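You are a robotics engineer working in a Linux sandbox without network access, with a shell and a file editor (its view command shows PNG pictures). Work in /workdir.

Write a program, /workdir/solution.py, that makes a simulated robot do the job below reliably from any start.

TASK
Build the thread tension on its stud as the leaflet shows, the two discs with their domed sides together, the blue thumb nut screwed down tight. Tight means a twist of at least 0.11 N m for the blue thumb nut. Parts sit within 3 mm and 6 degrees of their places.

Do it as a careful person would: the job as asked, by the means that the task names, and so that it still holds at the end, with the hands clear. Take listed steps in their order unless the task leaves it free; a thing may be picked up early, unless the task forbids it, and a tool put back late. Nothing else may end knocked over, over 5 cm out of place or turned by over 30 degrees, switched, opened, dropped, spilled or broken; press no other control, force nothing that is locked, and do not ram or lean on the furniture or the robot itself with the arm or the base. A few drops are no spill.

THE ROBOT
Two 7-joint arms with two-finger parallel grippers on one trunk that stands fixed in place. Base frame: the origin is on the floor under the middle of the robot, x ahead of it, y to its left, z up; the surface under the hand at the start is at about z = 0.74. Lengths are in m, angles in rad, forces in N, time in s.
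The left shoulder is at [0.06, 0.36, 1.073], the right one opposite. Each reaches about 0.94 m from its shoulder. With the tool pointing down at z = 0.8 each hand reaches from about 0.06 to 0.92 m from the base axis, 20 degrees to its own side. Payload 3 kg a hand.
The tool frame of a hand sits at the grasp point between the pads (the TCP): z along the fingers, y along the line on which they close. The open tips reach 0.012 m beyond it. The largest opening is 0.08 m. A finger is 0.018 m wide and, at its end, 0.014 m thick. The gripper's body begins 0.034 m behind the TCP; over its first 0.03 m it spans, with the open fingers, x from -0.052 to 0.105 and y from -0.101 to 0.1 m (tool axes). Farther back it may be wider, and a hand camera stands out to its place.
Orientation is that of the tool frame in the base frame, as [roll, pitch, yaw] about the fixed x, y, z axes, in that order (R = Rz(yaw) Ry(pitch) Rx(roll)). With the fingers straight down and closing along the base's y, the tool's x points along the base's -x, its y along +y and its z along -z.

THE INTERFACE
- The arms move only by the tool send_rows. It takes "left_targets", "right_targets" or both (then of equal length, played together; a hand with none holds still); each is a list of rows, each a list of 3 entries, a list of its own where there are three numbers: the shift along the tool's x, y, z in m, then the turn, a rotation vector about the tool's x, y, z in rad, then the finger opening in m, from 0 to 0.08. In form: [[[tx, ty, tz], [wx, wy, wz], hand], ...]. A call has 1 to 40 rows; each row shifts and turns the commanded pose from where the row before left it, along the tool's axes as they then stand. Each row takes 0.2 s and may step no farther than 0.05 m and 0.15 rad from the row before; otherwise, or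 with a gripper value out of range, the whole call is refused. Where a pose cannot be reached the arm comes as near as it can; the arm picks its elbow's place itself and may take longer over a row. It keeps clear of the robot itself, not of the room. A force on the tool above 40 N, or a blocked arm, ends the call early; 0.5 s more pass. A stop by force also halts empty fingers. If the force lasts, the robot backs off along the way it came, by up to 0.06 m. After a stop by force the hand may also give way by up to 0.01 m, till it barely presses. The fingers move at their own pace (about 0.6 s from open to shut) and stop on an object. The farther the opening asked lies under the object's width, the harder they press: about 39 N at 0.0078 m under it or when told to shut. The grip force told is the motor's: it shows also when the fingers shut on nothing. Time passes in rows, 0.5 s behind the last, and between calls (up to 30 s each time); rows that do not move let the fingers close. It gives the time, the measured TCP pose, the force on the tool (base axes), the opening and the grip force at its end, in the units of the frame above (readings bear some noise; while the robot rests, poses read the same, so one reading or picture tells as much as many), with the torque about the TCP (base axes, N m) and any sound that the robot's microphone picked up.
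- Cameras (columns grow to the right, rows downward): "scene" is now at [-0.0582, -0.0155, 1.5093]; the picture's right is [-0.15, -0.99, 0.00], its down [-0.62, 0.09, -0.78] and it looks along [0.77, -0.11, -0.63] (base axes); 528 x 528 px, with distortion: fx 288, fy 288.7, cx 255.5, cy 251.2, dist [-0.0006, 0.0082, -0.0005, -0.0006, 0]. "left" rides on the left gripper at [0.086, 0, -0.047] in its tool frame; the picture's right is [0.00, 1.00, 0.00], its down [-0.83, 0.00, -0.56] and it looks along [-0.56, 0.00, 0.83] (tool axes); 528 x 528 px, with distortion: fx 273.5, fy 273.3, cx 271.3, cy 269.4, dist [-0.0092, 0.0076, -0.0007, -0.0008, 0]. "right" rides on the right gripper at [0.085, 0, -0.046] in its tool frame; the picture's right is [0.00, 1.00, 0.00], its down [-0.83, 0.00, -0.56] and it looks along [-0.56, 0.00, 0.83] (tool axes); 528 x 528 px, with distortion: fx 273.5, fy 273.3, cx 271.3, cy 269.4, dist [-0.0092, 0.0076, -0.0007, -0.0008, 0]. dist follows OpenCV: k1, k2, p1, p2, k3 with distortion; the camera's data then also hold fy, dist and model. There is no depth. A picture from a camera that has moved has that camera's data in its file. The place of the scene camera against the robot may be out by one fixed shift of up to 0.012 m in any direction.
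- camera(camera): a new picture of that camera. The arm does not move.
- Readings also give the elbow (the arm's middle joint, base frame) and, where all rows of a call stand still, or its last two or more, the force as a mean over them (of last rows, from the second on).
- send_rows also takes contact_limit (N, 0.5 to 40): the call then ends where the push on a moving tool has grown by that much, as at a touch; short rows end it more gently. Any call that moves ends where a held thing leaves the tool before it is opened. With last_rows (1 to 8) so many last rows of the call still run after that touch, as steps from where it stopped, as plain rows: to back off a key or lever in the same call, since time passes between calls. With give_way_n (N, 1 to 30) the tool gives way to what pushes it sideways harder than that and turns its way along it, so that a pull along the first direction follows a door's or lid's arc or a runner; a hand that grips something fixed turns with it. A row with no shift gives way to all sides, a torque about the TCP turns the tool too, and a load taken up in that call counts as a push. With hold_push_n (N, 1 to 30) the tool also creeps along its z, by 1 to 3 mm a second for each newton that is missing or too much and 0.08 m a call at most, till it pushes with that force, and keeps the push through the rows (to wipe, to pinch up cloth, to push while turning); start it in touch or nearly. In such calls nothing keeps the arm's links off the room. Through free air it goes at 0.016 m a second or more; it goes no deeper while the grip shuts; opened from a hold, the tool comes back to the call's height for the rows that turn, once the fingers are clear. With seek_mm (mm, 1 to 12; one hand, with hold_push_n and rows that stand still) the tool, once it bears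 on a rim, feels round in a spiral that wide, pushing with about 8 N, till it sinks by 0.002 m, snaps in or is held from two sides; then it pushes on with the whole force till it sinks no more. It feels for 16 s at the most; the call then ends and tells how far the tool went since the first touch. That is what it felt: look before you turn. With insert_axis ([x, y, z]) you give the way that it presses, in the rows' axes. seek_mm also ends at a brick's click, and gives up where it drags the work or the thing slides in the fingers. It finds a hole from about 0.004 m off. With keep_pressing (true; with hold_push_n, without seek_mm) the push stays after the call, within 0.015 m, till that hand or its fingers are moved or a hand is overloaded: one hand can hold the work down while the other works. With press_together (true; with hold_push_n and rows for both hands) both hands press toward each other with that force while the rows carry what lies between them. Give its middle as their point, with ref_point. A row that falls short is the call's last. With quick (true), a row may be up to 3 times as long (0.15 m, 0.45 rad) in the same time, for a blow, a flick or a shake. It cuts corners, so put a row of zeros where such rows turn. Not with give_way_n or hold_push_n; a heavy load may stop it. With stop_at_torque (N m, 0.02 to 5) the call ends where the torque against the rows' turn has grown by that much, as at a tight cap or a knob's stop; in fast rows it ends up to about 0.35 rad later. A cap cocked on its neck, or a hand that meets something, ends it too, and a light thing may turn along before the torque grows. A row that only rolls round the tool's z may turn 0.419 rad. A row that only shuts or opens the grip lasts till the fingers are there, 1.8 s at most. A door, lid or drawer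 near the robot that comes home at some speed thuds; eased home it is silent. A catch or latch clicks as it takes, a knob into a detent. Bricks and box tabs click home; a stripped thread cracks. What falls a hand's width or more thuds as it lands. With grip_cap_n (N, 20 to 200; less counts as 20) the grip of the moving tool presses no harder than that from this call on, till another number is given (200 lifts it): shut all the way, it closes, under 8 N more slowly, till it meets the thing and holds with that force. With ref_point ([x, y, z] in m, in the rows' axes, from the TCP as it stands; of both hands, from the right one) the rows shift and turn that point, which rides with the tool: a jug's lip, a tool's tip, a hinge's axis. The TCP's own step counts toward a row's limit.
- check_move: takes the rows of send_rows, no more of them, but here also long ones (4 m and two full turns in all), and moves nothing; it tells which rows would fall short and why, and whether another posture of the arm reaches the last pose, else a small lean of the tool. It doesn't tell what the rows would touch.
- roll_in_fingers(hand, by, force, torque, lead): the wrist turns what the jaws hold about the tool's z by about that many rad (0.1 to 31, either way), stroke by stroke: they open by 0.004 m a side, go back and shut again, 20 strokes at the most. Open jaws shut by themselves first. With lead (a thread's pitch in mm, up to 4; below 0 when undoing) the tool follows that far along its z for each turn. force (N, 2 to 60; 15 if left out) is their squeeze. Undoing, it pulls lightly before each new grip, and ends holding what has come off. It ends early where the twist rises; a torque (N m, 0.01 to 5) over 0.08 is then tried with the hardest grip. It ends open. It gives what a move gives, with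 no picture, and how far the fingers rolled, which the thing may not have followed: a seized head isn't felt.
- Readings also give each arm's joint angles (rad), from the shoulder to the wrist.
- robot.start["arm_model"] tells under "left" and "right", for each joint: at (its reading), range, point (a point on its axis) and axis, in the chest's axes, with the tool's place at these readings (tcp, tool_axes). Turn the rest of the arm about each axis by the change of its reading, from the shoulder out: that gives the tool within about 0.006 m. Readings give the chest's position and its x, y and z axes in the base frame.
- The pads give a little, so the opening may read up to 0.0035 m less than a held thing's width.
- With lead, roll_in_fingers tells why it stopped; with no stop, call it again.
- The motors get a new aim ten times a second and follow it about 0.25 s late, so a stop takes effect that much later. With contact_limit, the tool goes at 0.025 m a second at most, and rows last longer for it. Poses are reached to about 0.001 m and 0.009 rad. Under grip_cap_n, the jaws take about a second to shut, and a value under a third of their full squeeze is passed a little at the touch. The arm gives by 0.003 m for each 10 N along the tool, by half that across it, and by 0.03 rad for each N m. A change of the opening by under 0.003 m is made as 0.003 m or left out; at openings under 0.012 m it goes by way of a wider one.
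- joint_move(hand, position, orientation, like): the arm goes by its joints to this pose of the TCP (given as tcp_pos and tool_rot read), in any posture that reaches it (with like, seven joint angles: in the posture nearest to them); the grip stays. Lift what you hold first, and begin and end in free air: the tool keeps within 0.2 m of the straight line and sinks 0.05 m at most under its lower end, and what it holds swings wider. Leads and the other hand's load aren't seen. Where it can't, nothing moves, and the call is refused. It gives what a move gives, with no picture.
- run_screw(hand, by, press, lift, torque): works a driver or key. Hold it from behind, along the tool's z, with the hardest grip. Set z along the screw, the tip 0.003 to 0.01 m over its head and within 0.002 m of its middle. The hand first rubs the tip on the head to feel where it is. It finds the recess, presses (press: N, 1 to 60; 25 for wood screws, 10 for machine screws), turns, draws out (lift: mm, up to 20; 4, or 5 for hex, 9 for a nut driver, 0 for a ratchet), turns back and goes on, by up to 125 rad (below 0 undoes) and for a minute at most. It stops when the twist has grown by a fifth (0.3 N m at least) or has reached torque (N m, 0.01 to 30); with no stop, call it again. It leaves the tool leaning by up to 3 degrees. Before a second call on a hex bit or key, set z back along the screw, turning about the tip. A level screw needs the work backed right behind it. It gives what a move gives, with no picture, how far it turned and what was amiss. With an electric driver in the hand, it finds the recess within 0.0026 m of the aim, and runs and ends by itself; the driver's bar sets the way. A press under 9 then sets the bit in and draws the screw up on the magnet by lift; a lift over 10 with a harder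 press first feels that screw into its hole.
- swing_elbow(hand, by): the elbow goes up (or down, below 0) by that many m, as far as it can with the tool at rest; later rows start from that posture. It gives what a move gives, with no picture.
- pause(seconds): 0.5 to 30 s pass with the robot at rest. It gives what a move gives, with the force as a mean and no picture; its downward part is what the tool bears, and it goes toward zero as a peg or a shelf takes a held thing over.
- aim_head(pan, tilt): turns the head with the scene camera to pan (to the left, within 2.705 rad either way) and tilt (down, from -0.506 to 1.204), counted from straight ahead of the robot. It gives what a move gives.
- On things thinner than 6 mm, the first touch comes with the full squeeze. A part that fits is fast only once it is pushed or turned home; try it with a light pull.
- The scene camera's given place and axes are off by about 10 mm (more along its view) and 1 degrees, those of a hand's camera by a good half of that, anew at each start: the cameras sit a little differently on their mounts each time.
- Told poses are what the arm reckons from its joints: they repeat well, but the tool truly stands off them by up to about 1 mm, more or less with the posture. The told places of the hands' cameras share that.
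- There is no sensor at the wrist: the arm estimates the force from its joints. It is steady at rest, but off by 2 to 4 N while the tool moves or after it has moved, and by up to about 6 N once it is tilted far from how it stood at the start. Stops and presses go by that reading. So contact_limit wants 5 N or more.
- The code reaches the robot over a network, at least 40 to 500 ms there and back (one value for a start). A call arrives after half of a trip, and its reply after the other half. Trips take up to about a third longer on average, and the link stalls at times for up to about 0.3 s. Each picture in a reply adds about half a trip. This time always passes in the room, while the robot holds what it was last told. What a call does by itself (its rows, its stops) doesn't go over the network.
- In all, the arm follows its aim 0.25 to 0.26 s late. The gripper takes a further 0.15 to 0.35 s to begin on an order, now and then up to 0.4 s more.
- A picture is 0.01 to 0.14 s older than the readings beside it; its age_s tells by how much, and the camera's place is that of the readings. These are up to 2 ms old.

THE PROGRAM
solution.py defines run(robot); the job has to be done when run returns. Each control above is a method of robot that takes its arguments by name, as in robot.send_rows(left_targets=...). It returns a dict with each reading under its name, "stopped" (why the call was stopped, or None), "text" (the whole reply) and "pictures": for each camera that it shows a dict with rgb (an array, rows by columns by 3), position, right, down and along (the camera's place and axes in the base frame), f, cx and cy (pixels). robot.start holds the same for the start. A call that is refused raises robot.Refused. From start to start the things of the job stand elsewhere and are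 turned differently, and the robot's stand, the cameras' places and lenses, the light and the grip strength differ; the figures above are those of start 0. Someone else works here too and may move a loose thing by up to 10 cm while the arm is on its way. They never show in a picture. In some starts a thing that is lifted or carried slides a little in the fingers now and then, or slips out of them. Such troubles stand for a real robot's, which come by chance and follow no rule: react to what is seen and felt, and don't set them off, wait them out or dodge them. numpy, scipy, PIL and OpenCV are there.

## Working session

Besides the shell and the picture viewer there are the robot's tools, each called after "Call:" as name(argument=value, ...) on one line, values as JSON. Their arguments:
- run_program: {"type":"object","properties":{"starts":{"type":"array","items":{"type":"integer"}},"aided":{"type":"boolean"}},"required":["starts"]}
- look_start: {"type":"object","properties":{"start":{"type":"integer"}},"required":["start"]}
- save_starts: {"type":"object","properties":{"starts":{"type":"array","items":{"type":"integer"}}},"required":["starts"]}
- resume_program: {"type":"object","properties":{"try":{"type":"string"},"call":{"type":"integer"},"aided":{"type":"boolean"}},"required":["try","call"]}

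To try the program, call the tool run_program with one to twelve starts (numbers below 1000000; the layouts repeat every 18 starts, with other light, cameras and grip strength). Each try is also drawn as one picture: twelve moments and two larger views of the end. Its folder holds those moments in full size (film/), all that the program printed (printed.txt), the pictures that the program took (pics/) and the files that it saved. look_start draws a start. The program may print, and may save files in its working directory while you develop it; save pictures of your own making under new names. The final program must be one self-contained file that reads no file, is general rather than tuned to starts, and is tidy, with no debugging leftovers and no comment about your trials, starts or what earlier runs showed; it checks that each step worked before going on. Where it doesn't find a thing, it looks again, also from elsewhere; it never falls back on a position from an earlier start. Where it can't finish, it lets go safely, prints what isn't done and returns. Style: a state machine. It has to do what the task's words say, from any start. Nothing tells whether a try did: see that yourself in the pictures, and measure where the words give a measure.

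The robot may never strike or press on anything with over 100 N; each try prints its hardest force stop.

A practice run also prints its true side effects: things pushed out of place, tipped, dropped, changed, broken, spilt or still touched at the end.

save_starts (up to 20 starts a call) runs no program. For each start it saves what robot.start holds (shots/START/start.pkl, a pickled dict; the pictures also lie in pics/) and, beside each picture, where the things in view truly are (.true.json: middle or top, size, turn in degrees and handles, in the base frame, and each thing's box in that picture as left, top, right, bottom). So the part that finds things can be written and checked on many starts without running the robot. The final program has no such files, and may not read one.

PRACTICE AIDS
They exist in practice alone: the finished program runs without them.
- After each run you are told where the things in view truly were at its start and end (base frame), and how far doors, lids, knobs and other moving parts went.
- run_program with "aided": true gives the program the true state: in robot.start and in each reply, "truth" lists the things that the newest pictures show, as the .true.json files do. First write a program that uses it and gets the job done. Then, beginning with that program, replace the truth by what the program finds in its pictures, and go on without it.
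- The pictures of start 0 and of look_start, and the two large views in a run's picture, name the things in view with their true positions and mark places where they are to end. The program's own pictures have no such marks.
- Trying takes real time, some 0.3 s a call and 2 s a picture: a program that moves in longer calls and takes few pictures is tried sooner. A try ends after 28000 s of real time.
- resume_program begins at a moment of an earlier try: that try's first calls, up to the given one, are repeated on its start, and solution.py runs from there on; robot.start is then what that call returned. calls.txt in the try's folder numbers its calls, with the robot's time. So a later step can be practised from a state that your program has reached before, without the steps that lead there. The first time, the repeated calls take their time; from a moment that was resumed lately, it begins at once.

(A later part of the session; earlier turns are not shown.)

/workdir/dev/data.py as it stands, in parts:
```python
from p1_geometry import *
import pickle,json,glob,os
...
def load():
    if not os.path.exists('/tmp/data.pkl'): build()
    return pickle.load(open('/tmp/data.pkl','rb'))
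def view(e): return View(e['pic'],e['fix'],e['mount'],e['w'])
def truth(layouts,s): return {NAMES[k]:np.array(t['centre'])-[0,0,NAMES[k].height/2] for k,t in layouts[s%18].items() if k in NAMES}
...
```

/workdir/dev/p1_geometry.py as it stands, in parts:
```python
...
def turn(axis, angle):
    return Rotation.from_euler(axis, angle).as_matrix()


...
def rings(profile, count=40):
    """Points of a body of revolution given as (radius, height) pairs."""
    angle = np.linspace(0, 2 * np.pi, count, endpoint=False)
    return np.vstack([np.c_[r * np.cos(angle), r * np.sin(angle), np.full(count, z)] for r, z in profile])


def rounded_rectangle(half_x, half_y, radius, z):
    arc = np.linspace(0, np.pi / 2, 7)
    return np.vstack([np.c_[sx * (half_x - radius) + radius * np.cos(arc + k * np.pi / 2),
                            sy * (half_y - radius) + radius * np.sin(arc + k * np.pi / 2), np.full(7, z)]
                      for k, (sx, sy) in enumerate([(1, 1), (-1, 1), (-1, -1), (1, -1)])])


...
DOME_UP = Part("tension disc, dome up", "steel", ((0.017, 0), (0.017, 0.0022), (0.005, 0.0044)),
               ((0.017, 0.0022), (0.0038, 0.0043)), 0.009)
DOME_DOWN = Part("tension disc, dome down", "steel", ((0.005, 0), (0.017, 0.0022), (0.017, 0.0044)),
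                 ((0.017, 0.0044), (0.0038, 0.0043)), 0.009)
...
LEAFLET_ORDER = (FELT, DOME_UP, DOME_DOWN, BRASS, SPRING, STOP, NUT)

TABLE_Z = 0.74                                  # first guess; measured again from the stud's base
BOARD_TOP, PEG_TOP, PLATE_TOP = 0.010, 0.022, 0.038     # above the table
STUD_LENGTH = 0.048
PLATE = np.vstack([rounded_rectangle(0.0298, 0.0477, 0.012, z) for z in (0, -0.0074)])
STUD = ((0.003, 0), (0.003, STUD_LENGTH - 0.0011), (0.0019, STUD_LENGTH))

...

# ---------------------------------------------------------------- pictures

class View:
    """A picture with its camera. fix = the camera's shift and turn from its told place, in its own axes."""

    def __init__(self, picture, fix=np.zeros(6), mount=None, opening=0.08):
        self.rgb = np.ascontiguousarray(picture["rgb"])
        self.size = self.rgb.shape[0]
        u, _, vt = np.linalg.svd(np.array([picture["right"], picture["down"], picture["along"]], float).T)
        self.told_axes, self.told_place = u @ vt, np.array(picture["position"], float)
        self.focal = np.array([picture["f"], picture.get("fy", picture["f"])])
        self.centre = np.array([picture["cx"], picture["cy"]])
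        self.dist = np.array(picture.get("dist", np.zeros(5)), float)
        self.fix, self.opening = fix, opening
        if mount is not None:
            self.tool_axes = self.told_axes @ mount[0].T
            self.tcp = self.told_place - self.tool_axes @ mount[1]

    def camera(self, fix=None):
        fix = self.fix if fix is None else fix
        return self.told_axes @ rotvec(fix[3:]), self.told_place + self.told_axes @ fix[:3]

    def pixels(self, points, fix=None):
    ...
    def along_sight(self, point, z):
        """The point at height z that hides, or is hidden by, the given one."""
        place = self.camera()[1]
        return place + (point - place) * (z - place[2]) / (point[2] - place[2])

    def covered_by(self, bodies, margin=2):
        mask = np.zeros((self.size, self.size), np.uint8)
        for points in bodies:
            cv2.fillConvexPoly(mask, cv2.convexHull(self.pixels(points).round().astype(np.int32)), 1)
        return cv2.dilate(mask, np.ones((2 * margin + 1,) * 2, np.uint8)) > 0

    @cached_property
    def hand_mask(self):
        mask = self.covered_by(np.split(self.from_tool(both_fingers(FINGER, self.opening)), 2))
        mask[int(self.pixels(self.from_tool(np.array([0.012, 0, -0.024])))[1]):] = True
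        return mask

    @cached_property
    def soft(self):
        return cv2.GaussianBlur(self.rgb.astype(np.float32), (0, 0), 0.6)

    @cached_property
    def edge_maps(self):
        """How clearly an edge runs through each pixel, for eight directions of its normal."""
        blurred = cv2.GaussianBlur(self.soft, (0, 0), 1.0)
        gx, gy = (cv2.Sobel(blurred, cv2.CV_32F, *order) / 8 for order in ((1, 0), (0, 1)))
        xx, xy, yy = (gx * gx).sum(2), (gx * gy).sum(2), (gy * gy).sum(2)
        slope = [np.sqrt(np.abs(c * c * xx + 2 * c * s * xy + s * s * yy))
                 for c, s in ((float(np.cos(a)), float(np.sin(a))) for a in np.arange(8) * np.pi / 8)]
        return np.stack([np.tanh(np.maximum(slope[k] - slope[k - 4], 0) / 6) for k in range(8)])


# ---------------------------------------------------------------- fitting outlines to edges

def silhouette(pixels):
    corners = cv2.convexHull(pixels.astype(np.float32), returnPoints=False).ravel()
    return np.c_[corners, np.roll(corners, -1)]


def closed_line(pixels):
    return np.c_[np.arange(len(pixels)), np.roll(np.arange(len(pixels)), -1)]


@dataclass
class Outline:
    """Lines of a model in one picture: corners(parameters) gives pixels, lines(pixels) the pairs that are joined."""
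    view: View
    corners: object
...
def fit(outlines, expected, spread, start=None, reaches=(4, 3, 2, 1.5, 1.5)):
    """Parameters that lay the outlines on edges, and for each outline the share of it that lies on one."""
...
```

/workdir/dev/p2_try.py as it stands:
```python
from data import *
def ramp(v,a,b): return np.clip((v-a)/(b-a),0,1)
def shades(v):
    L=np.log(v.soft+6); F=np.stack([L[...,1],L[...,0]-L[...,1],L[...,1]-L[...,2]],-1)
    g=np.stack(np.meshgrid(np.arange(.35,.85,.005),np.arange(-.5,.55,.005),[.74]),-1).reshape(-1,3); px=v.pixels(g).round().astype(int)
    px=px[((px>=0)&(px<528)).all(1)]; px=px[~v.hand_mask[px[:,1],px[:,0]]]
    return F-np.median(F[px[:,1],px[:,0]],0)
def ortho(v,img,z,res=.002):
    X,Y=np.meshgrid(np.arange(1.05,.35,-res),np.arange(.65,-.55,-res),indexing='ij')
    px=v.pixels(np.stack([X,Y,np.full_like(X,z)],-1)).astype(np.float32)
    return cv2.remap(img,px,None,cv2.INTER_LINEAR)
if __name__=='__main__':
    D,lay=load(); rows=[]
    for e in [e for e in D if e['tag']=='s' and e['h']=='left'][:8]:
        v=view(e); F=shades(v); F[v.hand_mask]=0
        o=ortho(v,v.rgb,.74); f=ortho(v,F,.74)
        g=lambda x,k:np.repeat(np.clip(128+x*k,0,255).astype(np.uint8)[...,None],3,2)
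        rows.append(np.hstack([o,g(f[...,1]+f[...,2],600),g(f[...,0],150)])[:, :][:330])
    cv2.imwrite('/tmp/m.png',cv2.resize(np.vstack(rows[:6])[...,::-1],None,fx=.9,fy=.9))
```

View /tmp/m.png

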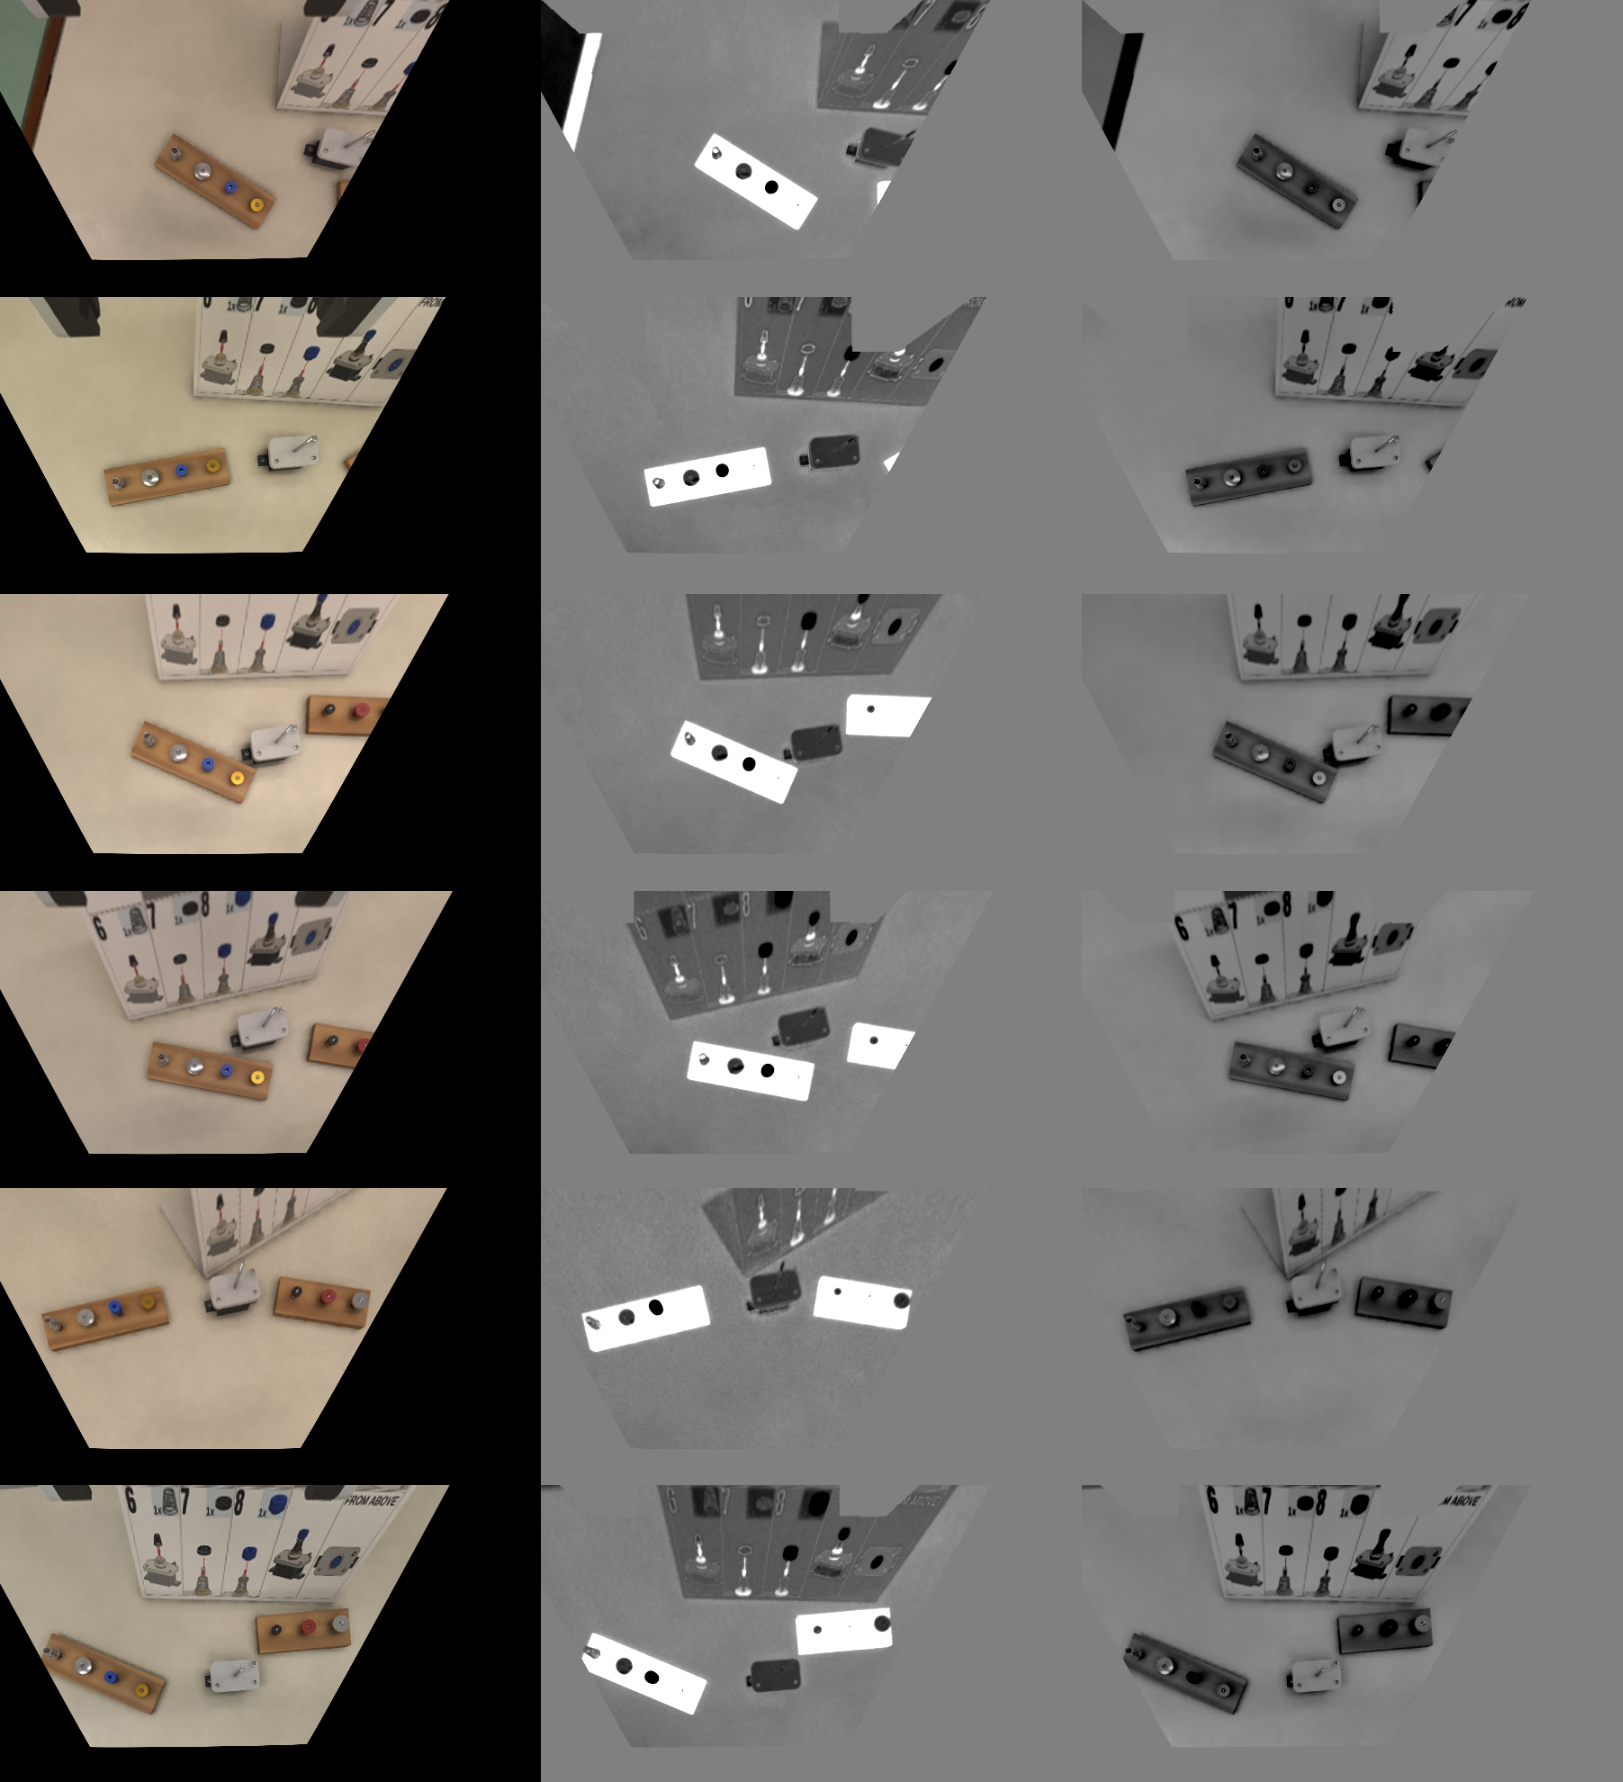

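```bash
cd /workdir/dev && python3 - <<'EOF'
s=open('p1_geometry.py').read()
s=s.replace('''TABLE_Z = 0.74                                  # first guess; measured again from the stud's base
BOARD_TOP, PEG_TOP, PLATE_TOP = 0.010, 0.022, 0.038     # above the table
STUD_LENGTH = 0.048
''','''TABLE_Z = 0.74
BOARD_Z, PEG_Z, PLATE_Z = TABLE_Z + 0.010, TABLE_Z + 0.022, TABLE_Z + 0.038
STUD_LENGTH = 0.048
TIP_Z = PLATE_Z + STUD_LENGTH
''')
s=s.replace('''    @cached_property
    def edge_maps(self):''','''    @cached_property
    def shades(self):
        """Log brightness, redness and yellowness of each pixel, counted from those of the table."""
        red, green, blue = np.log(self.soft + 6).transpose(2, 0, 1)
        shades = np.dstack([green, red - green, green - blue])
        u, v = self.pixels(map_points(TABLE_Z)[130:-30:4, 100:-70:4]).reshape(-1, 2).T.round().astype(int)
        inside = (u >= 0) & (u < self.size) & (v >= 0) & (v < self.size)
        u, v = u[inside], v[inside]
        return shades - np.median(shades[v, u][~self.hand_mask[v, u]], axis=0)

    @cached_property
    def colours(self):
        """How much each pixel looks like each material, from 0 to 1."""
        light, redness, yellowness = self.shades.transpose(2, 0, 1)
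        warmth = redness + yellowness
        grey = ramp(yellowness, -0.35, -0.2) * ramp(redness, -0.2, -0.12)
        colours = {
            "red": ramp(redness - yellowness, 0.2, 0.45) * ramp(redness, 0.25, 0.45),
            "blue": ramp(yellowness, -0.3, -0.55),
            "brass": ramp(yellowness - redness, 0.2, 0.4) * ramp(yellowness, 0.35, 0.5),
            "black": ramp(light, -0.6, -0.9) * ramp(warmth, 0.4, 0.2) * grey,
            "steel": ramp(warmth, -0.04, -0.1) * ramp(light, -0.65, -0.45) * grey,
            "wire": ramp(warmth, 0.35, 0.15) * ramp(light, -0.15, -0.35) * ramp(light, -1.2, -0.9) * grey,
            "table": ramp(warmth, -0.055, -0.03) * ramp(warmth, 0.15, 0.08) * ramp(light, -0.6, -0.4),
            "wood": ramp(warmth, 0.15, 0.3) * ramp(np.abs(yellowness - redness), 0.3, 0.15),
            "seen": np.ones_like(light)}
        return {name: (share * ~self.hand_mask).astype(np.float32) for name, share in colours.items()}

    def from_above(self, colour, z):
        """A material's share, laid out on the map of the table as if everything lay at height z."""
        if z not in self.map_pixels:
            self.map_pixels[z] = self.pixels(map_points(z)).astype(np.float32)
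        return cv2.remap(self.colours[colour], self.map_pixels[z], None, cv2.INTER_LINEAR)

    @cached_property
    def edge_maps(self):''')
s=s.replace('''        self.fix, self.opening = fix, opening
''','''        self.fix, self.opening, self.map_pixels = fix, opening, {}
''')
s=s.replace('''# ---------------------------------------------------------------- pictures
''','''# ---------------------------------------------------------------- pictures

MAP_CORNER, MAP_CELL, MAP_SHAPE = np.array([1.05, 0.7]), 0.0015, (500, 870)     # the table, seen from above


def map_place(cell):
    return MAP_CORNER - MAP_CELL * np.asarray(cell)


def map_cell(place):
    cell = np.round((MAP_CORNER - np.asarray(place)[..., :2]) / MAP_CELL).astype(int)
    return tuple(np.moveaxis(cell.clip(0, np.subtract(MAP_SHAPE, 1)), -1, 0))


def map_points(z):
    return np.dstack([map_place(np.moveaxis(np.indices(MAP_SHAPE), 0, -1)), np.full(MAP_SHAPE, z)])


def ramp(value, zero_at, one_at):
    return np.clip((value - zero_at) / (one_at - zero_at), 0, 1)

''')
open('p1_geometry.py','w').write(s)
EOF
cat > p2_finding.py <<'EOF'


# ---------------------------------------------------------------- finding things

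def annulus(inner, outer):
    reach = int(outer / MAP_CELL) + 1
    radius = MAP_CELL * np.hypot(*np.mgrid[-reach:reach + 1, -reach:reach + 1])
    return ((radius >= inner) & (radius <= outer)).astype(np.float32)


def mean_over(image, kernel):
    return cv2.filter2D(image, -1, kernel / kernel.sum(), borderType=cv2.BORDER_CONSTANT)


def widened(mask, distance):
    return cv2.distanceTransform((~mask).astype(np.uint8), cv2.DIST_L2, 5) * MAP_CELL <= distance


def narrowed(mask, distance):
    return ~widened(~mask, distance)


def peaks(score, least, most=4):
    """The cells of the best separate peaks of a map."""
    cells = np.argwhere((score >= least) & (score == ndimage.maximum_filter(score, 21)))
    return sorted(map(tuple, cells), key=lambda cell: -score[cell])[:most]


def posed(points, x):
    """Points of the base (counted from the foot of its stud) at x = (place, yaw)."""
    return points @ turn("z", x[3]).T + x[:3]


def base_outlines(view, base, fix=lambda x: None, hidden=None):
    """Plate and stud in a picture; base(x) and fix(x) pick their pose and the camera's fix from the parameters."""
    hidden = view.hand_mask if hidden is None else hidden | view.hand_mask
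    return [Outline(view, lambda x, body=body: view.pixels(posed(body, base(x)), fix(x)), hidden=hidden)
            for body in (PLATE, rings(STUD, 20))]


def find_base(view):
    """Pose of the base in one picture and how sure that is."""
    steel, seen = view.from_above("steel", PLATE_Z), view.from_above("seen", PLATE_Z)
    along, across = MAP_CELL * np.mgrid[-48:49, -48:49]
    yaws, scores = np.arange(-np.pi / 2, np.pi / 2, np.pi / 12), []
    for yaw in yaws:
        beyond = np.maximum(np.abs(along * np.cos(yaw) + across * np.sin(yaw)) - 0.03,
                            np.abs(across * np.cos(yaw) - along * np.sin(yaw)) - 0.048)
        inside, around = (beyond < -0.002).astype(np.float32), (np.abs(beyond - 0.01) < 0.004).astype(np.float32)
        scores.append(mean_over(steel, inside) - mean_over(steel + 1 - seen, around))
    best, found = np.max(scores, 0), [(None, 0.0)]
    for cell in peaks(best, 0.3):
        guess = np.r_[map_place(cell), PLATE_Z, yaws[np.argmax([score[cell] for score in scores])]]
        pose, support = fit(base_outlines(view, lambda x: x)[:1], guess, [0.01, 0.01, 1e-4, 0.3])
        found.append((pose, support[0] * best[cell]))
    return max(found, key=lambda entry: entry[1])


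def base_on_map(view, base, z):
    """The cells at height z that the base fills or hides."""
    body = np.vstack([PLATE, rounded_rectangle(0.026, 0.064, 0.004, TABLE_Z - PLATE_Z), rings(STUD, 8)])
    corners = np.array([view.along_sight(point, z) for point in posed(body, base)])
    mask = np.zeros(MAP_SHAPE, np.uint8)
    cv2.fillConvexPoly(mask, cv2.convexHull(np.stack(map_cell(corners)[::-1], 1).astype(np.int32)), 1)
    return mask > 0


def large_things(view, base, z):
    """Cells taken by something large that is neither table, board nor base: the leaflet above all."""
    other = view.from_above("seen", z) - view.from_above("table", z) - view.from_above("wood", z)
    other = (mean_over(other, annulus(0, 0.004)) > 0.5) & ~widened(base_on_map(view, base, z), 0.004)
    other = narrowed(widened(ndimage.binary_fill_holes(other), 0.006), 0.006)
    return widened(narrowed(other, 0.03), 0.03)


def sightings(view, part, base):
    """Places (of its underside, if it is on a peg) where something of the part's colour and size lies, best first."""
    z = PEG_Z + 0.005
    colour, seen = view.from_above(part.colour, z), view.from_above("seen", z)
    ground = view.from_above("table", z) + view.from_above("wood", z)
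    taken = base_on_map(view, base, z)
    clear = part.radius + part.height / 2 + 0.002
    inside = mean_over(colour, annulus(0.25 * part.radius, 0.8 * part.radius))
    around = annulus(clear, clear + 0.006)
    score = inside * mean_over(np.where(taken, 1, ground) + 0.5 * (1 - seen), around)
    score -= 0.2 * (1 - mean_over(colour, annulus(0, part.radius)))
    score[taken | large_things(view, base, z)] = 0
    drop = [0, 0, part.height / 2]
    return [(view.along_sight(np.r_[map_place(cell), z], PEG_Z + drop[2]) - drop, score[cell])
            for cell in peaks(score, 0.2)]
EOF
cat > mk.sh <<'EOF'
#!/bin/bash
# concatenates the parts
cd /workdir/dev; cat p[0-9]_*.py > prog.py
EOF
mv p2_try.py try_ortho.py; chmod +x mk.sh; ./mk.sh; sed -i 's/from p1_geometry import/from prog import/' data.py
cat > t_base.py <<'EOF'
from data import *
import time
D,lay=load(); B={}
t=time.time()
for e in D:
    if e['tag'].startswith('c:'): continue
    v=view(e); p,sc=find_base(v); e['base']=(p,sc); B.setdefault(e['s'],[]).append((sc,p,e['tag'],e['h']))
print((time.time()-t)/sum(map(len,B.values())))
best={}
for s,L in B.items():
    b=max(L,key=lambda z:z[0]); best[s]=b[1]
    print(s,b[1].round(3) if b[1] is not None else None,*[f"{tag[:2]}{h[0]}:{sc:.2f}/{np.linalg.norm(p[:2]-b[1][:2])*1e3:.0f}" if p is not None else f'{tag[:2]}{h[0]}:-' for sc,p,tag,h in L])
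pickle.dump(best,open('/tmp/bases.pkl','wb'))
EOF
python3 t_base.py
```

```text
0.39113182088603143
0 [ 0.67 -0.18  0.78 -0.2 ] stl:0.81/2 str:0.89/0
1 [0.8  0.1  0.78 0.2 ] stl:0.81/4 str:0.89/0 al:0.72/5 ar:0.22/10 bl:0.84/3 br:0.52/1
2 [ 0.67 -0.03  0.78 -0.01] stl:0.87/0 str:0.71/2
3 [0.65 0.08 0.78 0.09] stl:0.79/2 str:0.87/0
4 [ 0.7  -0.08  0.78 -0.25] stl:0.80/2 str:0.90/0
5 [ 0.65 -0.19  0.78 -0.23] stl:0.86/3 str:0.84/0 al:- ar:0.94/0 bl:- br:0.90/1
6 [0.69 0.02 0.78 0.08] stl:0.78/0 str:0.77/6
7 [0.7  0.06 0.78 0.16] stl:0.88/0 str:0.72/8
8 [0.75 0.16 0.78 0.17] stl:0.24/21 str:0.28/10 al:0.74/1 ar:0.38/18 bl:0.86/0 br:0.15/36
9 [0.73 0.09 0.78 0.24] stl:0.86/0 str:0.66/4
10 [0.8  0.14 0.78 0.21] stl:- str:0.76/4 al:0.23/24 ar:0.66/4 bl:0.90/0 br:0.52/4
11 [ 0.63 -0.07  0.78 -0.11] stl:0.14/315 str:0.79/0
12 [0.62 0.14 0.78 0.08] stl:0.86/1 str:0.77/2 al:0.87/1 ar:- bl:0.90/0 br:-
13 [0.72 0.01 0.78 0.18] stl:0.82/5 str:0.84/0
14 [0.73 0.04 0.78 0.09] stl:0.11/280 str:0.86/0
15 [ 0.72 -0.04  0.78 -0.09] stl:0.82/1 str:0.87/0
16 [ 0.61 -0.09  0.78  0.01] stl:0.97/0 str:0.78/2
17 [ 0.78 -0.12  0.78 -0.15] stl:0.39/17 str:0.90/0 al:0.80/5 ar:0.64/4 bl:0.73/6 br:0.80/3
22 [ 0.7  -0.09  0.78 -0.25] stl:0.86/7 str:0.93/0 sl:0.60/7 sr:0.78/1
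24 [0.69 0.02 0.78 0.08] stl:0.88/0 str:0.65/4 sl:0.88/0 sr:0.79/3
25 [0.7  0.06 0.78 0.15] stl:0.81/5 str:0.87/1 sl:0.88/3 sr:0.89/0
27 [0.72 0.08 0.78 0.22] stl:0.77/7 str:0.77/1 sl:0.73/6 sr:0.83/0
28 [0.8  0.14 0.78 0.21] stl:0.82/2 str:0.79/2 sl:0.89/0 sr:0.70/2
30 [0.62 0.14 0.78 0.08] stl:0.87/1 str:0.23/759 sl:0.94/0 sr:-
31 [0.72 0.02 0.78 0.18] stl:0.83/3 str:0.87/0 sl:0.87/1 sr:0.87/2
33 [ 0.72 -0.04  0.78 -0.09] stl:0.88/0 str:0.79/1 sl:0.87/0 sr:0.84/1
```

```bash
cd /workdir/dev && cat > t_sight.py <<'EOF'
from data import *
import time,sys
from collections import defaultdict
D,lay=load(); best=pickle.load(open('/tmp/bases.pkl','rb'))
R=defaultdict(list); t=time.time()
for i,e in enumerate(D):
    v=view(e); tr=truth(lay,e['s']); base=best[e['s']]
    kind='close' if e['tag'].startswith('c:') else 'start' if e['tag']=='start' else 'survey'
    for p in LEAFLET_ORDER:
        if p is DOME_DOWN: continue
        sg=sightings(v,p,base); ts=[tr[p]]+([tr[DOME_DOWN]] if p is DOME_UP else [])
        for c in ts:
            px=v.pixels(rings([(p.radius+.005,0)],8)+c).round().astype(int)
            vis=((px>=0)&(px<528)).all() and not v.hand_mask[px[:,1],px[:,0]].any()
            m=[(np.linalg.norm(q[:2]-c[:2]),sc) for q,sc in sg if np.linalg.norm(q[:2]-c[:2])<.02]
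            if vis: R[kind,p.name,'true'].append(m[0][1] if m else 0); R[kind,p.name,'err'].append(m[0][0]*1e3 if m else 0)
            if vis and kind!='start' and (not m or m[0][1]<.35): print('weak',i,e['s'],e['tag'],e['h'],p.name,m)
        f=[(q,sc) for q,sc in sg if min(np.linalg.norm(q[:2]-c[:2]) for c in ts)>=.02]
        R[kind,p.name,'false'].append(f[0][1] if f else 0)
        if f and f[0][1]>.3 and kind!='start': print('false',i,e['s'],e['tag'],e['h'],p.name,f[0][0],round(f[0][1],2),[k.name for k,c in tr.items() if np.linalg.norm(f[0][0][:2]-c[:2])<.025])
print((time.time()-t)/len(D))
for kind in('start','survey','close'):
    for p in LEAFLET_ORDER:
        if p is not DOME_DOWN: print(kind,f'{p.name:24s}',len(R[kind,p.name,'true']),np.percentile(R[kind,p.name,'true'],[0,10,50]),'false',np.percentile(R[kind,p.name,'false'],[50,90,100]),'err',np.percentile(R[kind,p.name,'err'],[50,100]))
EOF
python3 t_sight.py
```

```text
false 4 1 a left cone spring [0.73 0.16 0.76] 0.77 []
false 4 1 a left black stop washer [0.75 0.11 0.76] 0.55 []
false 5 1 a right tension disc, dome up [0.81 0.17 0.76] 0.35 []
false 5 1 a right cone spring [0.74 0.06 0.76] 0.78 []
false 5 1 a right black stop washer [ 0.62 -0.56  0.76] 0.58 []
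false 6 1 b left cone spring [0.73 0.37 0.76] 0.88 ['tension disc, dome up']
false 6 1 b left black stop washer [0.75 0.13 0.76] 0.55 []
false 7 1 b right cone spring [0.74 0.08 0.76] 0.72 []
false 7 1 b right black stop washer [0.75 0.08 0.76] 0.41 []
false 16 5 a left cone spring [0.59 0.04 0.76] 0.86 ['tension disc, dome up']
false 16 5 a left black stop washer [0.7  0.45 0.76] 0.77 []
false 17 5 a right tension disc, dome up [ 0.68 -0.14  0.76] 0.34 []
false 17 5 a right cone spring [ 0.61 -0.25  0.76] 0.94 []
false 18 5 b left cone spring [ 0.62 -0.11  0.76] 0.77 ['brass release washer']
false 19 5 b right cone spring [ 0.61 -0.24  0.76] 0.89 []
false 19 5 b right black stop washer [ 0.61 -0.18  0.76] 0.42 []
false 26 8 a left cone spring [ 0.73 -0.05  0.76] 0.87 ['tension disc, dome down']
false 27 8 a right cone spring [ 0.72 -0.48  0.76] 0.85 []
false 27 8 a right black stop washer [ 0.58 -0.51  0.76] 0.77 []
false 28 8 b left cone spring [0.69 0.16 0.76] 0.72 []
false 29 8 b right cone spring [0.7  0.11 0.76] 0.62 []
false 29 8 b right black stop washer [ 0.74 -0.46  0.76] 0.36 []
false 34 10 a left cone spring [0.74 0.45 0.76] 0.85 ['tension disc, dome up']
false 34 10 a left black stop washer [0.37 0.15 0.76] 0.46 []
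false 35 10 a right cone spring [ 0.77 -0.49  0.76] 0.7 []
false 35 10 a right black stop washer [ 0.64 -0.53  0.76] 0.71 []
false 36 10 b left tension disc, dome up [0.82 0.09 0.76] 0.31 []
false 36 10 b left cone spring [0.73 0.44 0.76] 0.93 ['tension disc, dome up']
false 36 10 b left black stop washer [0.75 0.13 0.76] 0.49 []
false 37 10 b right cone spring [0.75 0.07 0.76] 0.59 []
false 37 10 b right black stop washer [0.75 0.12 0.76] 0.62 []
false 42 12 a left tension disc, dome up [0.64 0.08 0.76] 0.33 []
false 42 12 a left cone spring [0.63 0.45 0.76] 0.86 ['tension disc, dome up']
false 43 12 a right tension disc, dome up [0.66 0.13 0.76] 0.3 []
false 43 12 a right cone spring [ 0.66 -0.49  0.76] 0.81 []
false 43 12 a right black stop washer [ 0.65 -0.49  0.76] 0.66 []
false 44 12 b left tension disc, dome up [0.65 0.16 0.76] 0.34 []
false 44 12 b left cone spring [0.58 0.13 0.76] 0.65 []
false 44 12 b left black stop washer [0.58 0.15 0.76] 0.34 []
false 45 12 b right cone spring [0.58 0.08 0.76] 0.45 []
false 45 12 b right black stop washer [ 0.83 -0.47  0.76] 0.47 []
false 45 12 b right blue thumb nut [ 0.86 -0.02  0.76] 0.38 []
false 56 17 a left tension disc, dome up [ 0.83 -0.09  0.76] 0.44 []
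false 56 17 a left cone spring [ 0.72 -0.07  0.76] 0.81 []
false 56 17 a left black stop washer [1.   0.49 0.76] 0.53 []
false 57 17 a right tension disc, dome up [ 0.81 -0.06  0.76] 0.37 []
false 57 17 a right cone spring [ 0.73 -0.07  0.76] 0.91 []
false 58 17 b left cone spring [ 0.73 -0.05  0.76] 0.85 []
false 59 17 b right tension disc, dome up [ 0.81 -0.06  0.76] 0.43 []
false 59 17 b right cone spring [ 0.73 -0.07  0.76] 0.89 []
false 62 22 s left tension disc, dome up [ 0.74 -0.06  0.76] 0.47 []
false 62 22 s left cone spring [ 0.65 -0.08  0.76] 0.8 []
false 63 22 s right tension disc, dome up [ 0.72 -0.03  0.76] 0.35 []
false 63 22 s right cone spring [ 0.66 -0.09  0.76] 0.85 []
false 64 22 c:cone spring left cone spring [0.65 0.21 0.76] 0.64 ['tension disc, dome up']
false 65 22 c:tension disc left cone spring [0.65 0.2  0.76] 0.59 ['tension disc, dome up']
false 66 22 c:blue thumb nut left tension disc, dome up [ 0.76 -0.07  0.76] 0.54 []
false 66 22 c:blue thumb nut left cone spring [ 0.65 -0.02  0.76] 0.51 []
false 67 22 c:brass release washer left tension disc, dome up [ 0.87 -0.21  0.76] 0.42 []
false 67 22 c:brass release washer left cone spring [ 0.64 -0.04  0.76] 0.65 []
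false 68 22 c:tension disc right tension disc, dome up [ 0.83 -0.    0.76] 0.37 []
false 68 22 c:tension disc right cone spring [ 0.81 -0.01  0.76] 0.85 []
false 68 22 c:tension disc right blue thumb nut [ 0.89 -0.36  0.76] 0.47 []
false 69 22 c:red felt washer right cone spring [ 0.63 -0.12  0.76] 0.62 []
false 70 22 c:black stop washer right cone spring [ 0.63 -0.11  0.76] 0.69 []
false 70 22 c:black stop washer right black stop washer [ 0.64 -0.1   0.76] 0.31 []
false 73 24 s left tension disc, dome up [0.73 0.01 0.76] 0.35 []
false 73 24 s left cone spring [0.65 0.04 0.76] 0.76 []
false 74 24 s right tension disc, dome up [0.73 0.   0.76] 0.41 []
false 74 24 s right cone spring [0.65 0.   0.76] 0.58 []
false 74 24 s right black stop washer [ 1.   -0.58  0.76] 0.36 []
false 75 24 c:cone spring left cone spring [0.64 0.31 0.76] 0.53 ['tension disc, dome up']
false 76 24 c:tension disc left cone spring [0.64 0.31 0.76] 0.59 ['tension disc, dome up']
false 77 24 c:blue thumb nut left cone spring [0.64 0.3  0.76] 0.78 ['tension disc, dome up']
false 78 24 c:brass release washer left cone spring [0.65 0.05 0.76] 0.48 []
false 79 24 c:tension disc right cone spring [ 0.92 -0.22  0.76] 0.31 []
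false 80 24 c:red felt washer right cone spring [ 0.82 -0.21  0.76] 0.36 []
false 81 24 c:black stop washer right tension disc, dome up [0.74 0.   0.76] 0.33 []
false 81 24 c:black stop washer right cone spring [ 0.72 -0.27  0.76] 0.6 ['tension disc, dome down']
false 84 25 s left cone spring [0.66 0.06 0.76] 0.71 []
false 84 25 s left black stop washer [0.66 0.09 0.76] 0.54 []
false 85 25 s right tension disc, dome up [0.7  0.12 0.76] 0.33 []
false 85 25 s right cone spring [0.65 0.06 0.76] 0.77 []
false 85 25 s right black stop washer [0.66 0.07 0.76] 0.65 []
false 86 25 c:cone spring left cone spring [0.68 0.26 0.76] 0.5 ['tension disc, dome up']
false 87 25 c:tension disc left tension disc, dome up [0.74 0.08 0.76] 0.37 []
false 87 25 c:tension disc left cone spring [0.68 0.26 0.76] 0.58 ['tension disc, dome up']
false 88 25 c:blue thumb nut left cone spring [0.9  0.27 0.76] 0.41 []
false 88 25 c:blue thumb nut left black stop washer [0.65 0.09 0.76] 0.44 []
false 89 25 c:brass release washer left tension disc, dome up [0.74 0.1  0.76] 0.31 []
false 89 25 c:brass release washer left cone spring [ 0.77 -0.05  0.76] 0.65 ['black stop washer']
false 89 25 c:brass release washer left black stop washer [0.65 0.08 0.76] 0.63 []
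false 90 25 c:tension disc right cone spring [ 0.72 -0.16  0.76] 0.35 []
false 91 25 c:red felt washer right cone spring [ 0.73 -0.01  0.76] 0.46 []
false 91 25 c:red felt washer right blue thumb nut [ 0.97 -0.06  0.76] 0.32 []
false 92 25 c:black stop washer right tension disc, dome up [0.74 0.06 0.76] 0.32 []
false 92 25 c:black stop washer right cone spring [ 0.73 -0.01  0.76] 0.79 []
false 92 25 c:black stop washer right blue thumb nut [ 0.97 -0.08  0.76] 0.47 []
false 95 27 s left tension disc, dome up [0.75 0.11 0.76] 0.57 []
false 95 27 s left cone spring [0.67 0.12 0.76] 0.87 []
false 95 27 s left blue thumb nut [ 0.91 -0.02  0.76] 0.4 []
false 96 27 s right tension disc, dome up [0.72 0.14 0.76] 0.34 []
false 96 27 s right cone spring [0.67 0.1  0.76] 0.93 []
false 96 27 s right black stop washer [ 0.86 -0.51  0.76] 0.42 []
false 97 27 c:cone spring left tension disc, dome up [0.77 0.1  0.76] 0.38 []
false 97 27 c:cone spring left cone spring [0.84 0.33 0.76] 0.54 []
false 98 27 c:tension disc left tension disc, dome up [ 0.86 -0.    0.76] 0.3 []
false 98 27 c:tension disc left cone spring [0.66 0.12 0.76] 0.59 []
false 99 27 c:blue thumb nut left tension disc, dome up [0.77 0.12 0.76] 0.36 []
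false 99 27 c:blue thumb nut left cone spring [0.66 0.1  0.76] 0.48 []
false 99 27 c:blue thumb nut left black stop washer [0.66 0.11 0.76] 0.32 []
false 100 27 c:brass release washer left tension disc, dome up [0.77 0.14 0.76] 0.31 []
false 100 27 c:brass release washer left cone spring [0.66 0.09 0.76] 0.52 []
false 101 27 c:tension disc right cone spring [ 0.62 -0.19  0.76] 0.46 []
false 102 27 c:red felt washer right cone spring [ 0.64 -0.11  0.76] 0.51 []
false 103 27 c:black stop washer right cone spring [ 0.69 -0.19  0.76] 0.57 ['tension disc, dome down']
false 106 28 s left tension disc, dome up [0.81 0.09 0.76] 0.33 []
false 106 28 s left cone spring [ 0.77 -0.11  0.76] 0.86 ['tension disc, dome down']
false 107 28 s right tension disc, dome up [0.8  0.21 0.76] 0.3 []
false 107 28 s right cone spring [ 0.85 -0.47  0.76] 0.74 []
false 107 28 s right black stop washer [ 0.92 -0.47  0.76] 0.58 []
false 109 28 c:tension disc left cone spring [0.83 0.26 0.76] 0.42 []
false 110 28 c:blue thumb nut left cone spring [0.82 0.24 0.76] 0.6 []
false 111 28 c:brass release washer left cone spring [0.83 0.23 0.76] 0.67 []
false 112 28 c:tension disc right cone spring [0.91 0.08 0.76] 0.35 []
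false 114 28 c:black stop washer right tension disc, dome up [0.86 0.13 0.76] 0.39 []
false 114 28 c:black stop washer right cone spring [0.88 0.19 0.76] 0.58 []
false 117 30 s left tension disc, dome up [1.02 0.61 0.76] 0.38 []
false 117 30 s left cone spring [ 0.76 -0.04  0.76] 0.71 []
false 118 30 s right cone spring [ 0.74 -0.47  0.76] 0.84 []
false 118 30 s right black stop washer [ 0.89 -0.47  0.76] 0.68 []
false 119 30 c:cone spring left tension disc, dome up [0.98 0.6  0.76] 0.36 []
false 119 30 c:cone spring left cone spring [0.76 0.36 0.76] 0.46 []
false 120 30 c:tension disc left cone spring [0.63 0.45 0.76] 0.37 ['tension disc, dome up']
false 122 30 c:brass release washer left cone spring [0.57 0.19 0.76] 0.44 []
false 124 30 c:red felt washer right cone spring [0.65 0.08 0.76] 0.71 []
false 124 30 c:red felt washer right black stop washer [0.95 0.08 0.76] 0.31 []
false 125 30 c:black stop washer right tension disc, dome up [0.65 0.14 0.76] 0.37 []
false 125 30 c:black stop washer right cone spring [ 0.75 -0.05  0.76] 0.57 []
false 128 31 s left tension disc, dome up [0.76 0.03 0.76] 0.38 []
false 128 31 s left cone spring [0.68 0.03 0.76] 0.75 []
false 129 31 s right tension disc, dome up [0.73 0.08 0.76] 0.32 []
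false 129 31 s right cone spring [ 0.68 -0.    0.76] 0.6 []
false 129 31 s right black stop washer [0.68 0.01 0.76] 0.33 []
false 130 31 c:cone spring left cone spring [0.79 0.01 0.76] 0.6 []
false 131 31 c:tension disc left cone spring [0.65 0.08 0.76] 0.68 []
false 132 31 c:blue thumb nut left cone spring [0.87 0.16 0.76] 0.83 []
false 133 31 c:brass release washer left tension disc, dome up [ 0.9  -0.04  0.76] 0.37 []
false 133 31 c:brass release washer left cone spring [0.65 0.02 0.76] 0.63 []
false 134 31 c:tension disc right cone spring [ 0.75 -0.03  0.76] 0.43 []
false 135 31 c:red felt washer right cone spring [ 0.67 -0.02  0.76] 0.5 []
false 135 31 c:red felt washer right black stop washer [ 0.67 -0.01  0.76] 0.37 []
false 136 31 c:black stop washer right tension disc, dome up [0.73 0.08 0.76] 0.33 []
false 136 31 c:black stop washer right cone spring [ 0.67 -0.01  0.76] 0.47 []
false 136 31 c:black stop washer right black stop washer [ 0.67 -0.    0.76] 0.35 []
false 139 33 s left tension disc, dome up [ 0.73 -0.11  0.76] 0.32 []
false 139 33 s left cone spring [0.68 0.02 0.76] 0.63 []
false 139 33 s left black stop washer [ 0.68 -0.02  0.76] 0.34 []
false 140 33 s right tension disc, dome up [ 0.76 -0.07  0.76] 0.37 []
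false 140 33 s right cone spring [ 0.68 -0.05  0.76] 0.65 []
false 141 33 c:cone spring left cone spring [0.68 0.2  0.76] 0.53 ['tension disc, dome up']
false 141 33 c:cone spring left black stop washer [ 1.02 -0.09  0.76] 0.31 []
false 142 33 c:tension disc left cone spring [0.67 0.19 0.76] 0.55 ['tension disc, dome up']
false 142 33 c:tension disc left blue thumb nut [ 1.   -0.14  0.76] 0.32 []
false 143 33 c:blue thumb nut left cone spring [0.67 0.02 0.76] 0.61 []
false 143 33 c:blue thumb nut left black stop washer [ 0.67 -0.02  0.76] 0.38 []
false 144 33 c:brass release washer left cone spring [ 0.66 -0.03  0.76] 0.61 []
false 144 33 c:brass release washer left black stop washer [ 0.67 -0.03  0.76] 0.45 []
false 145 33 c:tension disc right cone spring [ 0.89 -0.26  0.76] 0.48 []
false 146 33 c:red felt washer right cone spring [ 0.64 -0.25  0.76] 0.4 []
false 147 33 c:black stop washer right cone spring [ 0.67 -0.08  0.76] 0.53 []
0.47739657034745087
start red felt washer          37 [0.76 0.92 0.99] false [0. 0. 0.] err [3.59 8.2 ]
start tension disc, dome up    57 [0.74 0.85 0.93] false [0.33 0.44 0.54] err [2.61 7.41]
start brass release washer     40 [0.84 0.9  0.96] false [0. 0. 0.] err [2.89 7.14]
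start cone spring              25 [0.   0.66 0.91] false [0.74 0.9  0.94] err [ 5.23 11.26]
start black stop washer        41 [0.76 0.81 0.91] false [0.38 0.65 0.72] err [ 3.01 10.18]
start blue thumb nut           32 [0.92 0.95 0.99] false [0. 0. 0.] err [3.12 6.35]
survey red felt washer          30 [0.91 0.97 0.99] false [0. 0. 0.] err [2.69 7.12]
survey tension disc, dome up    51 [0.67 0.86 0.92] false [0.32 0.41 0.57] err [2.68 7.94]
survey brass release washer     25 [0.86 0.92 0.98] false [0. 0. 0.] err [2.15 6.14]
survey cone spring              19 [0.51 0.76 0.9 ] false [0.79 0.89 0.94] err [4.37 9.92]
survey black stop washer        29 [0.85 0.88 0.93] false [0.36 0.67 0.77] err [2.7  4.84]
survey blue thumb nut           25 [0.86 0.93 0.98] false [0.  0.  0.4] err [2.9  6.67]
close red felt washer          24 [0.94 0.98 0.99] false [0. 0. 0.] err [1.43 2.99]
close tension disc, dome up    52 [0.88 0.91 0.95] false [0.   0.37 0.54] err [1.59 3.92]
close brass release washer     21 [0.93 0.96 0.98] false [0. 0. 0.] err [1.41 4.11]
close cone spring              23 [0.47 0.64 0.75] false [0.53 0.68 0.85] err [ 3.97 13.06]
close black stop washer        26 [0.85 0.89 0.95] false [0.   0.34 0.63] err [1.88 6.56]
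close blue thumb nut           29 [0.88 0.95 0.98] false [0.   0.   0.47] err [2.69 5.71]
```

```bash
cd /workdir/dev && python3 - <<'EOF'
s=open('p2_finding.py').read()
i=s.index('def sightings')
s=s[:i]+'''def sightings(view, part, base):
    """Places (of its underside, if it is on a peg) where something of the part's colour and size lies, best first."""
    z = PEG_Z + 0.005
    colour, taken = view.from_above(part.colour, z), base_on_map(view, base, z)
    ground = np.minimum(view.from_above("table", z) + view.from_above("wood", z), 1 - colour)
    ground = np.where(taken | (view.from_above("seen", z) < 1), np.float32(0.5), ground)
    clear = part.radius + part.height / 2 + 0.002
    ring = annulus(clear, clear + 0.006)
    bearing = np.arctan2(*(np.indices(ring.shape) - len(ring) // 2)) // (np.pi / 4) % 8
    around = np.sort([mean_over(ground, ring * (bearing == k)) for k in range(8)], axis=0)
    score = mean_over(colour, annulus(0.25 * part.radius, 0.8 * part.radius)) * around[:4].mean(0)
    score -= 0.2 * (1 - mean_over(colour, annulus(0, part.radius)))
    if part is SPRING:      # grey wire has no colour of its own: the rims of other parts look like it
        for other in (FELT, DOME_UP, BRASS, STOP, NUT):
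            score[widened(mean_over(view.from_above(other.colour, z), annulus(0, 0.75 * other.radius)) > 0.7, 0.02)] = 0
    score[taken | large_things(view, base, z)] = 0
    drop = [0, 0, part.height / 2]
    return [(view.along_sight(np.r_[map_place(cell), z], PEG_Z + drop[2]) - drop, score[cell])
            for cell in peaks(score, 0.2)]
'''
open('p2_finding.py','w').write(s)
EOF
./mk.sh; sed -i 's/f\[0\]\[1\]>.3 and/f[0][1]>.4 and/' t_sight.py; python3 t_sight.py | tail -50
```

```text
false 5 1 a right cone spring [ 0.8  -0.52  0.76] 0.47 []
false 5 1 a right black stop washer [ 0.62 -0.56  0.76] 0.43 []
false 16 5 a left black stop washer [0.7  0.45 0.76] 0.56 []
false 19 5 b right cone spring [ 0.61 -0.24  0.76] 0.48 []
false 27 8 a right cone spring [ 0.72 -0.48  0.76] 0.67 []
false 27 8 a right black stop washer [ 0.56 -0.51  0.76] 0.47 []
false 35 10 a right black stop washer [ 0.49 -0.3   0.76] 0.54 []
false 56 17 a left cone spring [0.74 0.52 0.76] 0.53 []
false 57 17 a right cone spring [ 0.72 -0.07  0.76] 0.41 []
false 59 17 b right cone spring [ 0.72 -0.07  0.76] 0.44 []
false 92 25 c:black stop washer right cone spring [ 0.73 -0.02  0.76] 0.43 []
false 102 27 c:red felt washer right cone spring [ 0.64 -0.11  0.76] 0.42 []
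false 107 28 s right cone spring [ 0.85 -0.47  0.76] 0.61 []
false 107 28 s right black stop washer [ 0.67 -0.52  0.76] 0.4 []
false 118 30 s right cone spring [ 0.75 -0.47  0.76] 0.63 []
weak 122 30 c:brass release washer left cone spring [(np.float64(0.010482625388265669), np.float32(0.31822354))]
1.2321212581686072
start red felt washer          37 [0.63 0.87 0.99] false [0. 0. 0.] err [3.59 8.96]
start tension disc, dome up    57 [0.68 0.79 0.92] false [0.   0.   0.27] err [2.61 7.41]
start brass release washer     40 [0.74 0.83 0.96] false [0. 0. 0.] err [2.94 7.14]
start cone spring              25 [0.5  0.66 0.86] false [0.3  0.44 0.54] err [ 5.09 11.26]
start black stop washer        41 [0.65 0.81 0.91] false [0.11 0.38 0.49] err [ 3.01 10.18]
start blue thumb nut           32 [0.85 0.91 0.98] false [0. 0. 0.] err [3.01 5.51]
survey red felt washer          30 [0.86 0.97 0.99] false [0. 0. 0.] err [2.6  7.12]
survey tension disc, dome up    51 [0.64 0.81 0.91] false [0.   0.02 0.28] err [2.68 7.94]
survey brass release washer     25 [0.63 0.84 0.98] false [0. 0. 0.] err [1.91 7.26]
survey cone spring              19 [0.51 0.63 0.82] false [0.27 0.48 0.67] err [4.37 8.13]
survey black stop washer        29 [0.85 0.88 0.93] false [0.   0.41 0.56] err [2.7  4.84]
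survey blue thumb nut           25 [0.72 0.86 0.98] false [0.   0.   0.33] err [2.83 6.67]
close red felt washer          24 [0.9  0.98 0.99] false [0. 0. 0.] err [1.49 2.99]
close tension disc, dome up    52 [0.79 0.9  0.93] false [0.   0.   0.24] err [1.49 3.98]
close brass release washer     21 [0.87 0.92 0.98] false [0. 0. 0.] err [1.37 3.94]
close cone spring              23 [0.32 0.61 0.73] false [0.23 0.37 0.43] err [ 3.77 11.48]
close black stop washer        26 [0.8  0.85 0.95] false [0.  0.  0.3] err [1.88 6.56]
close blue thumb nut           29 [0.76 0.88 0.96] false [0.   0.   0.37] err [2.66 5.64]
```

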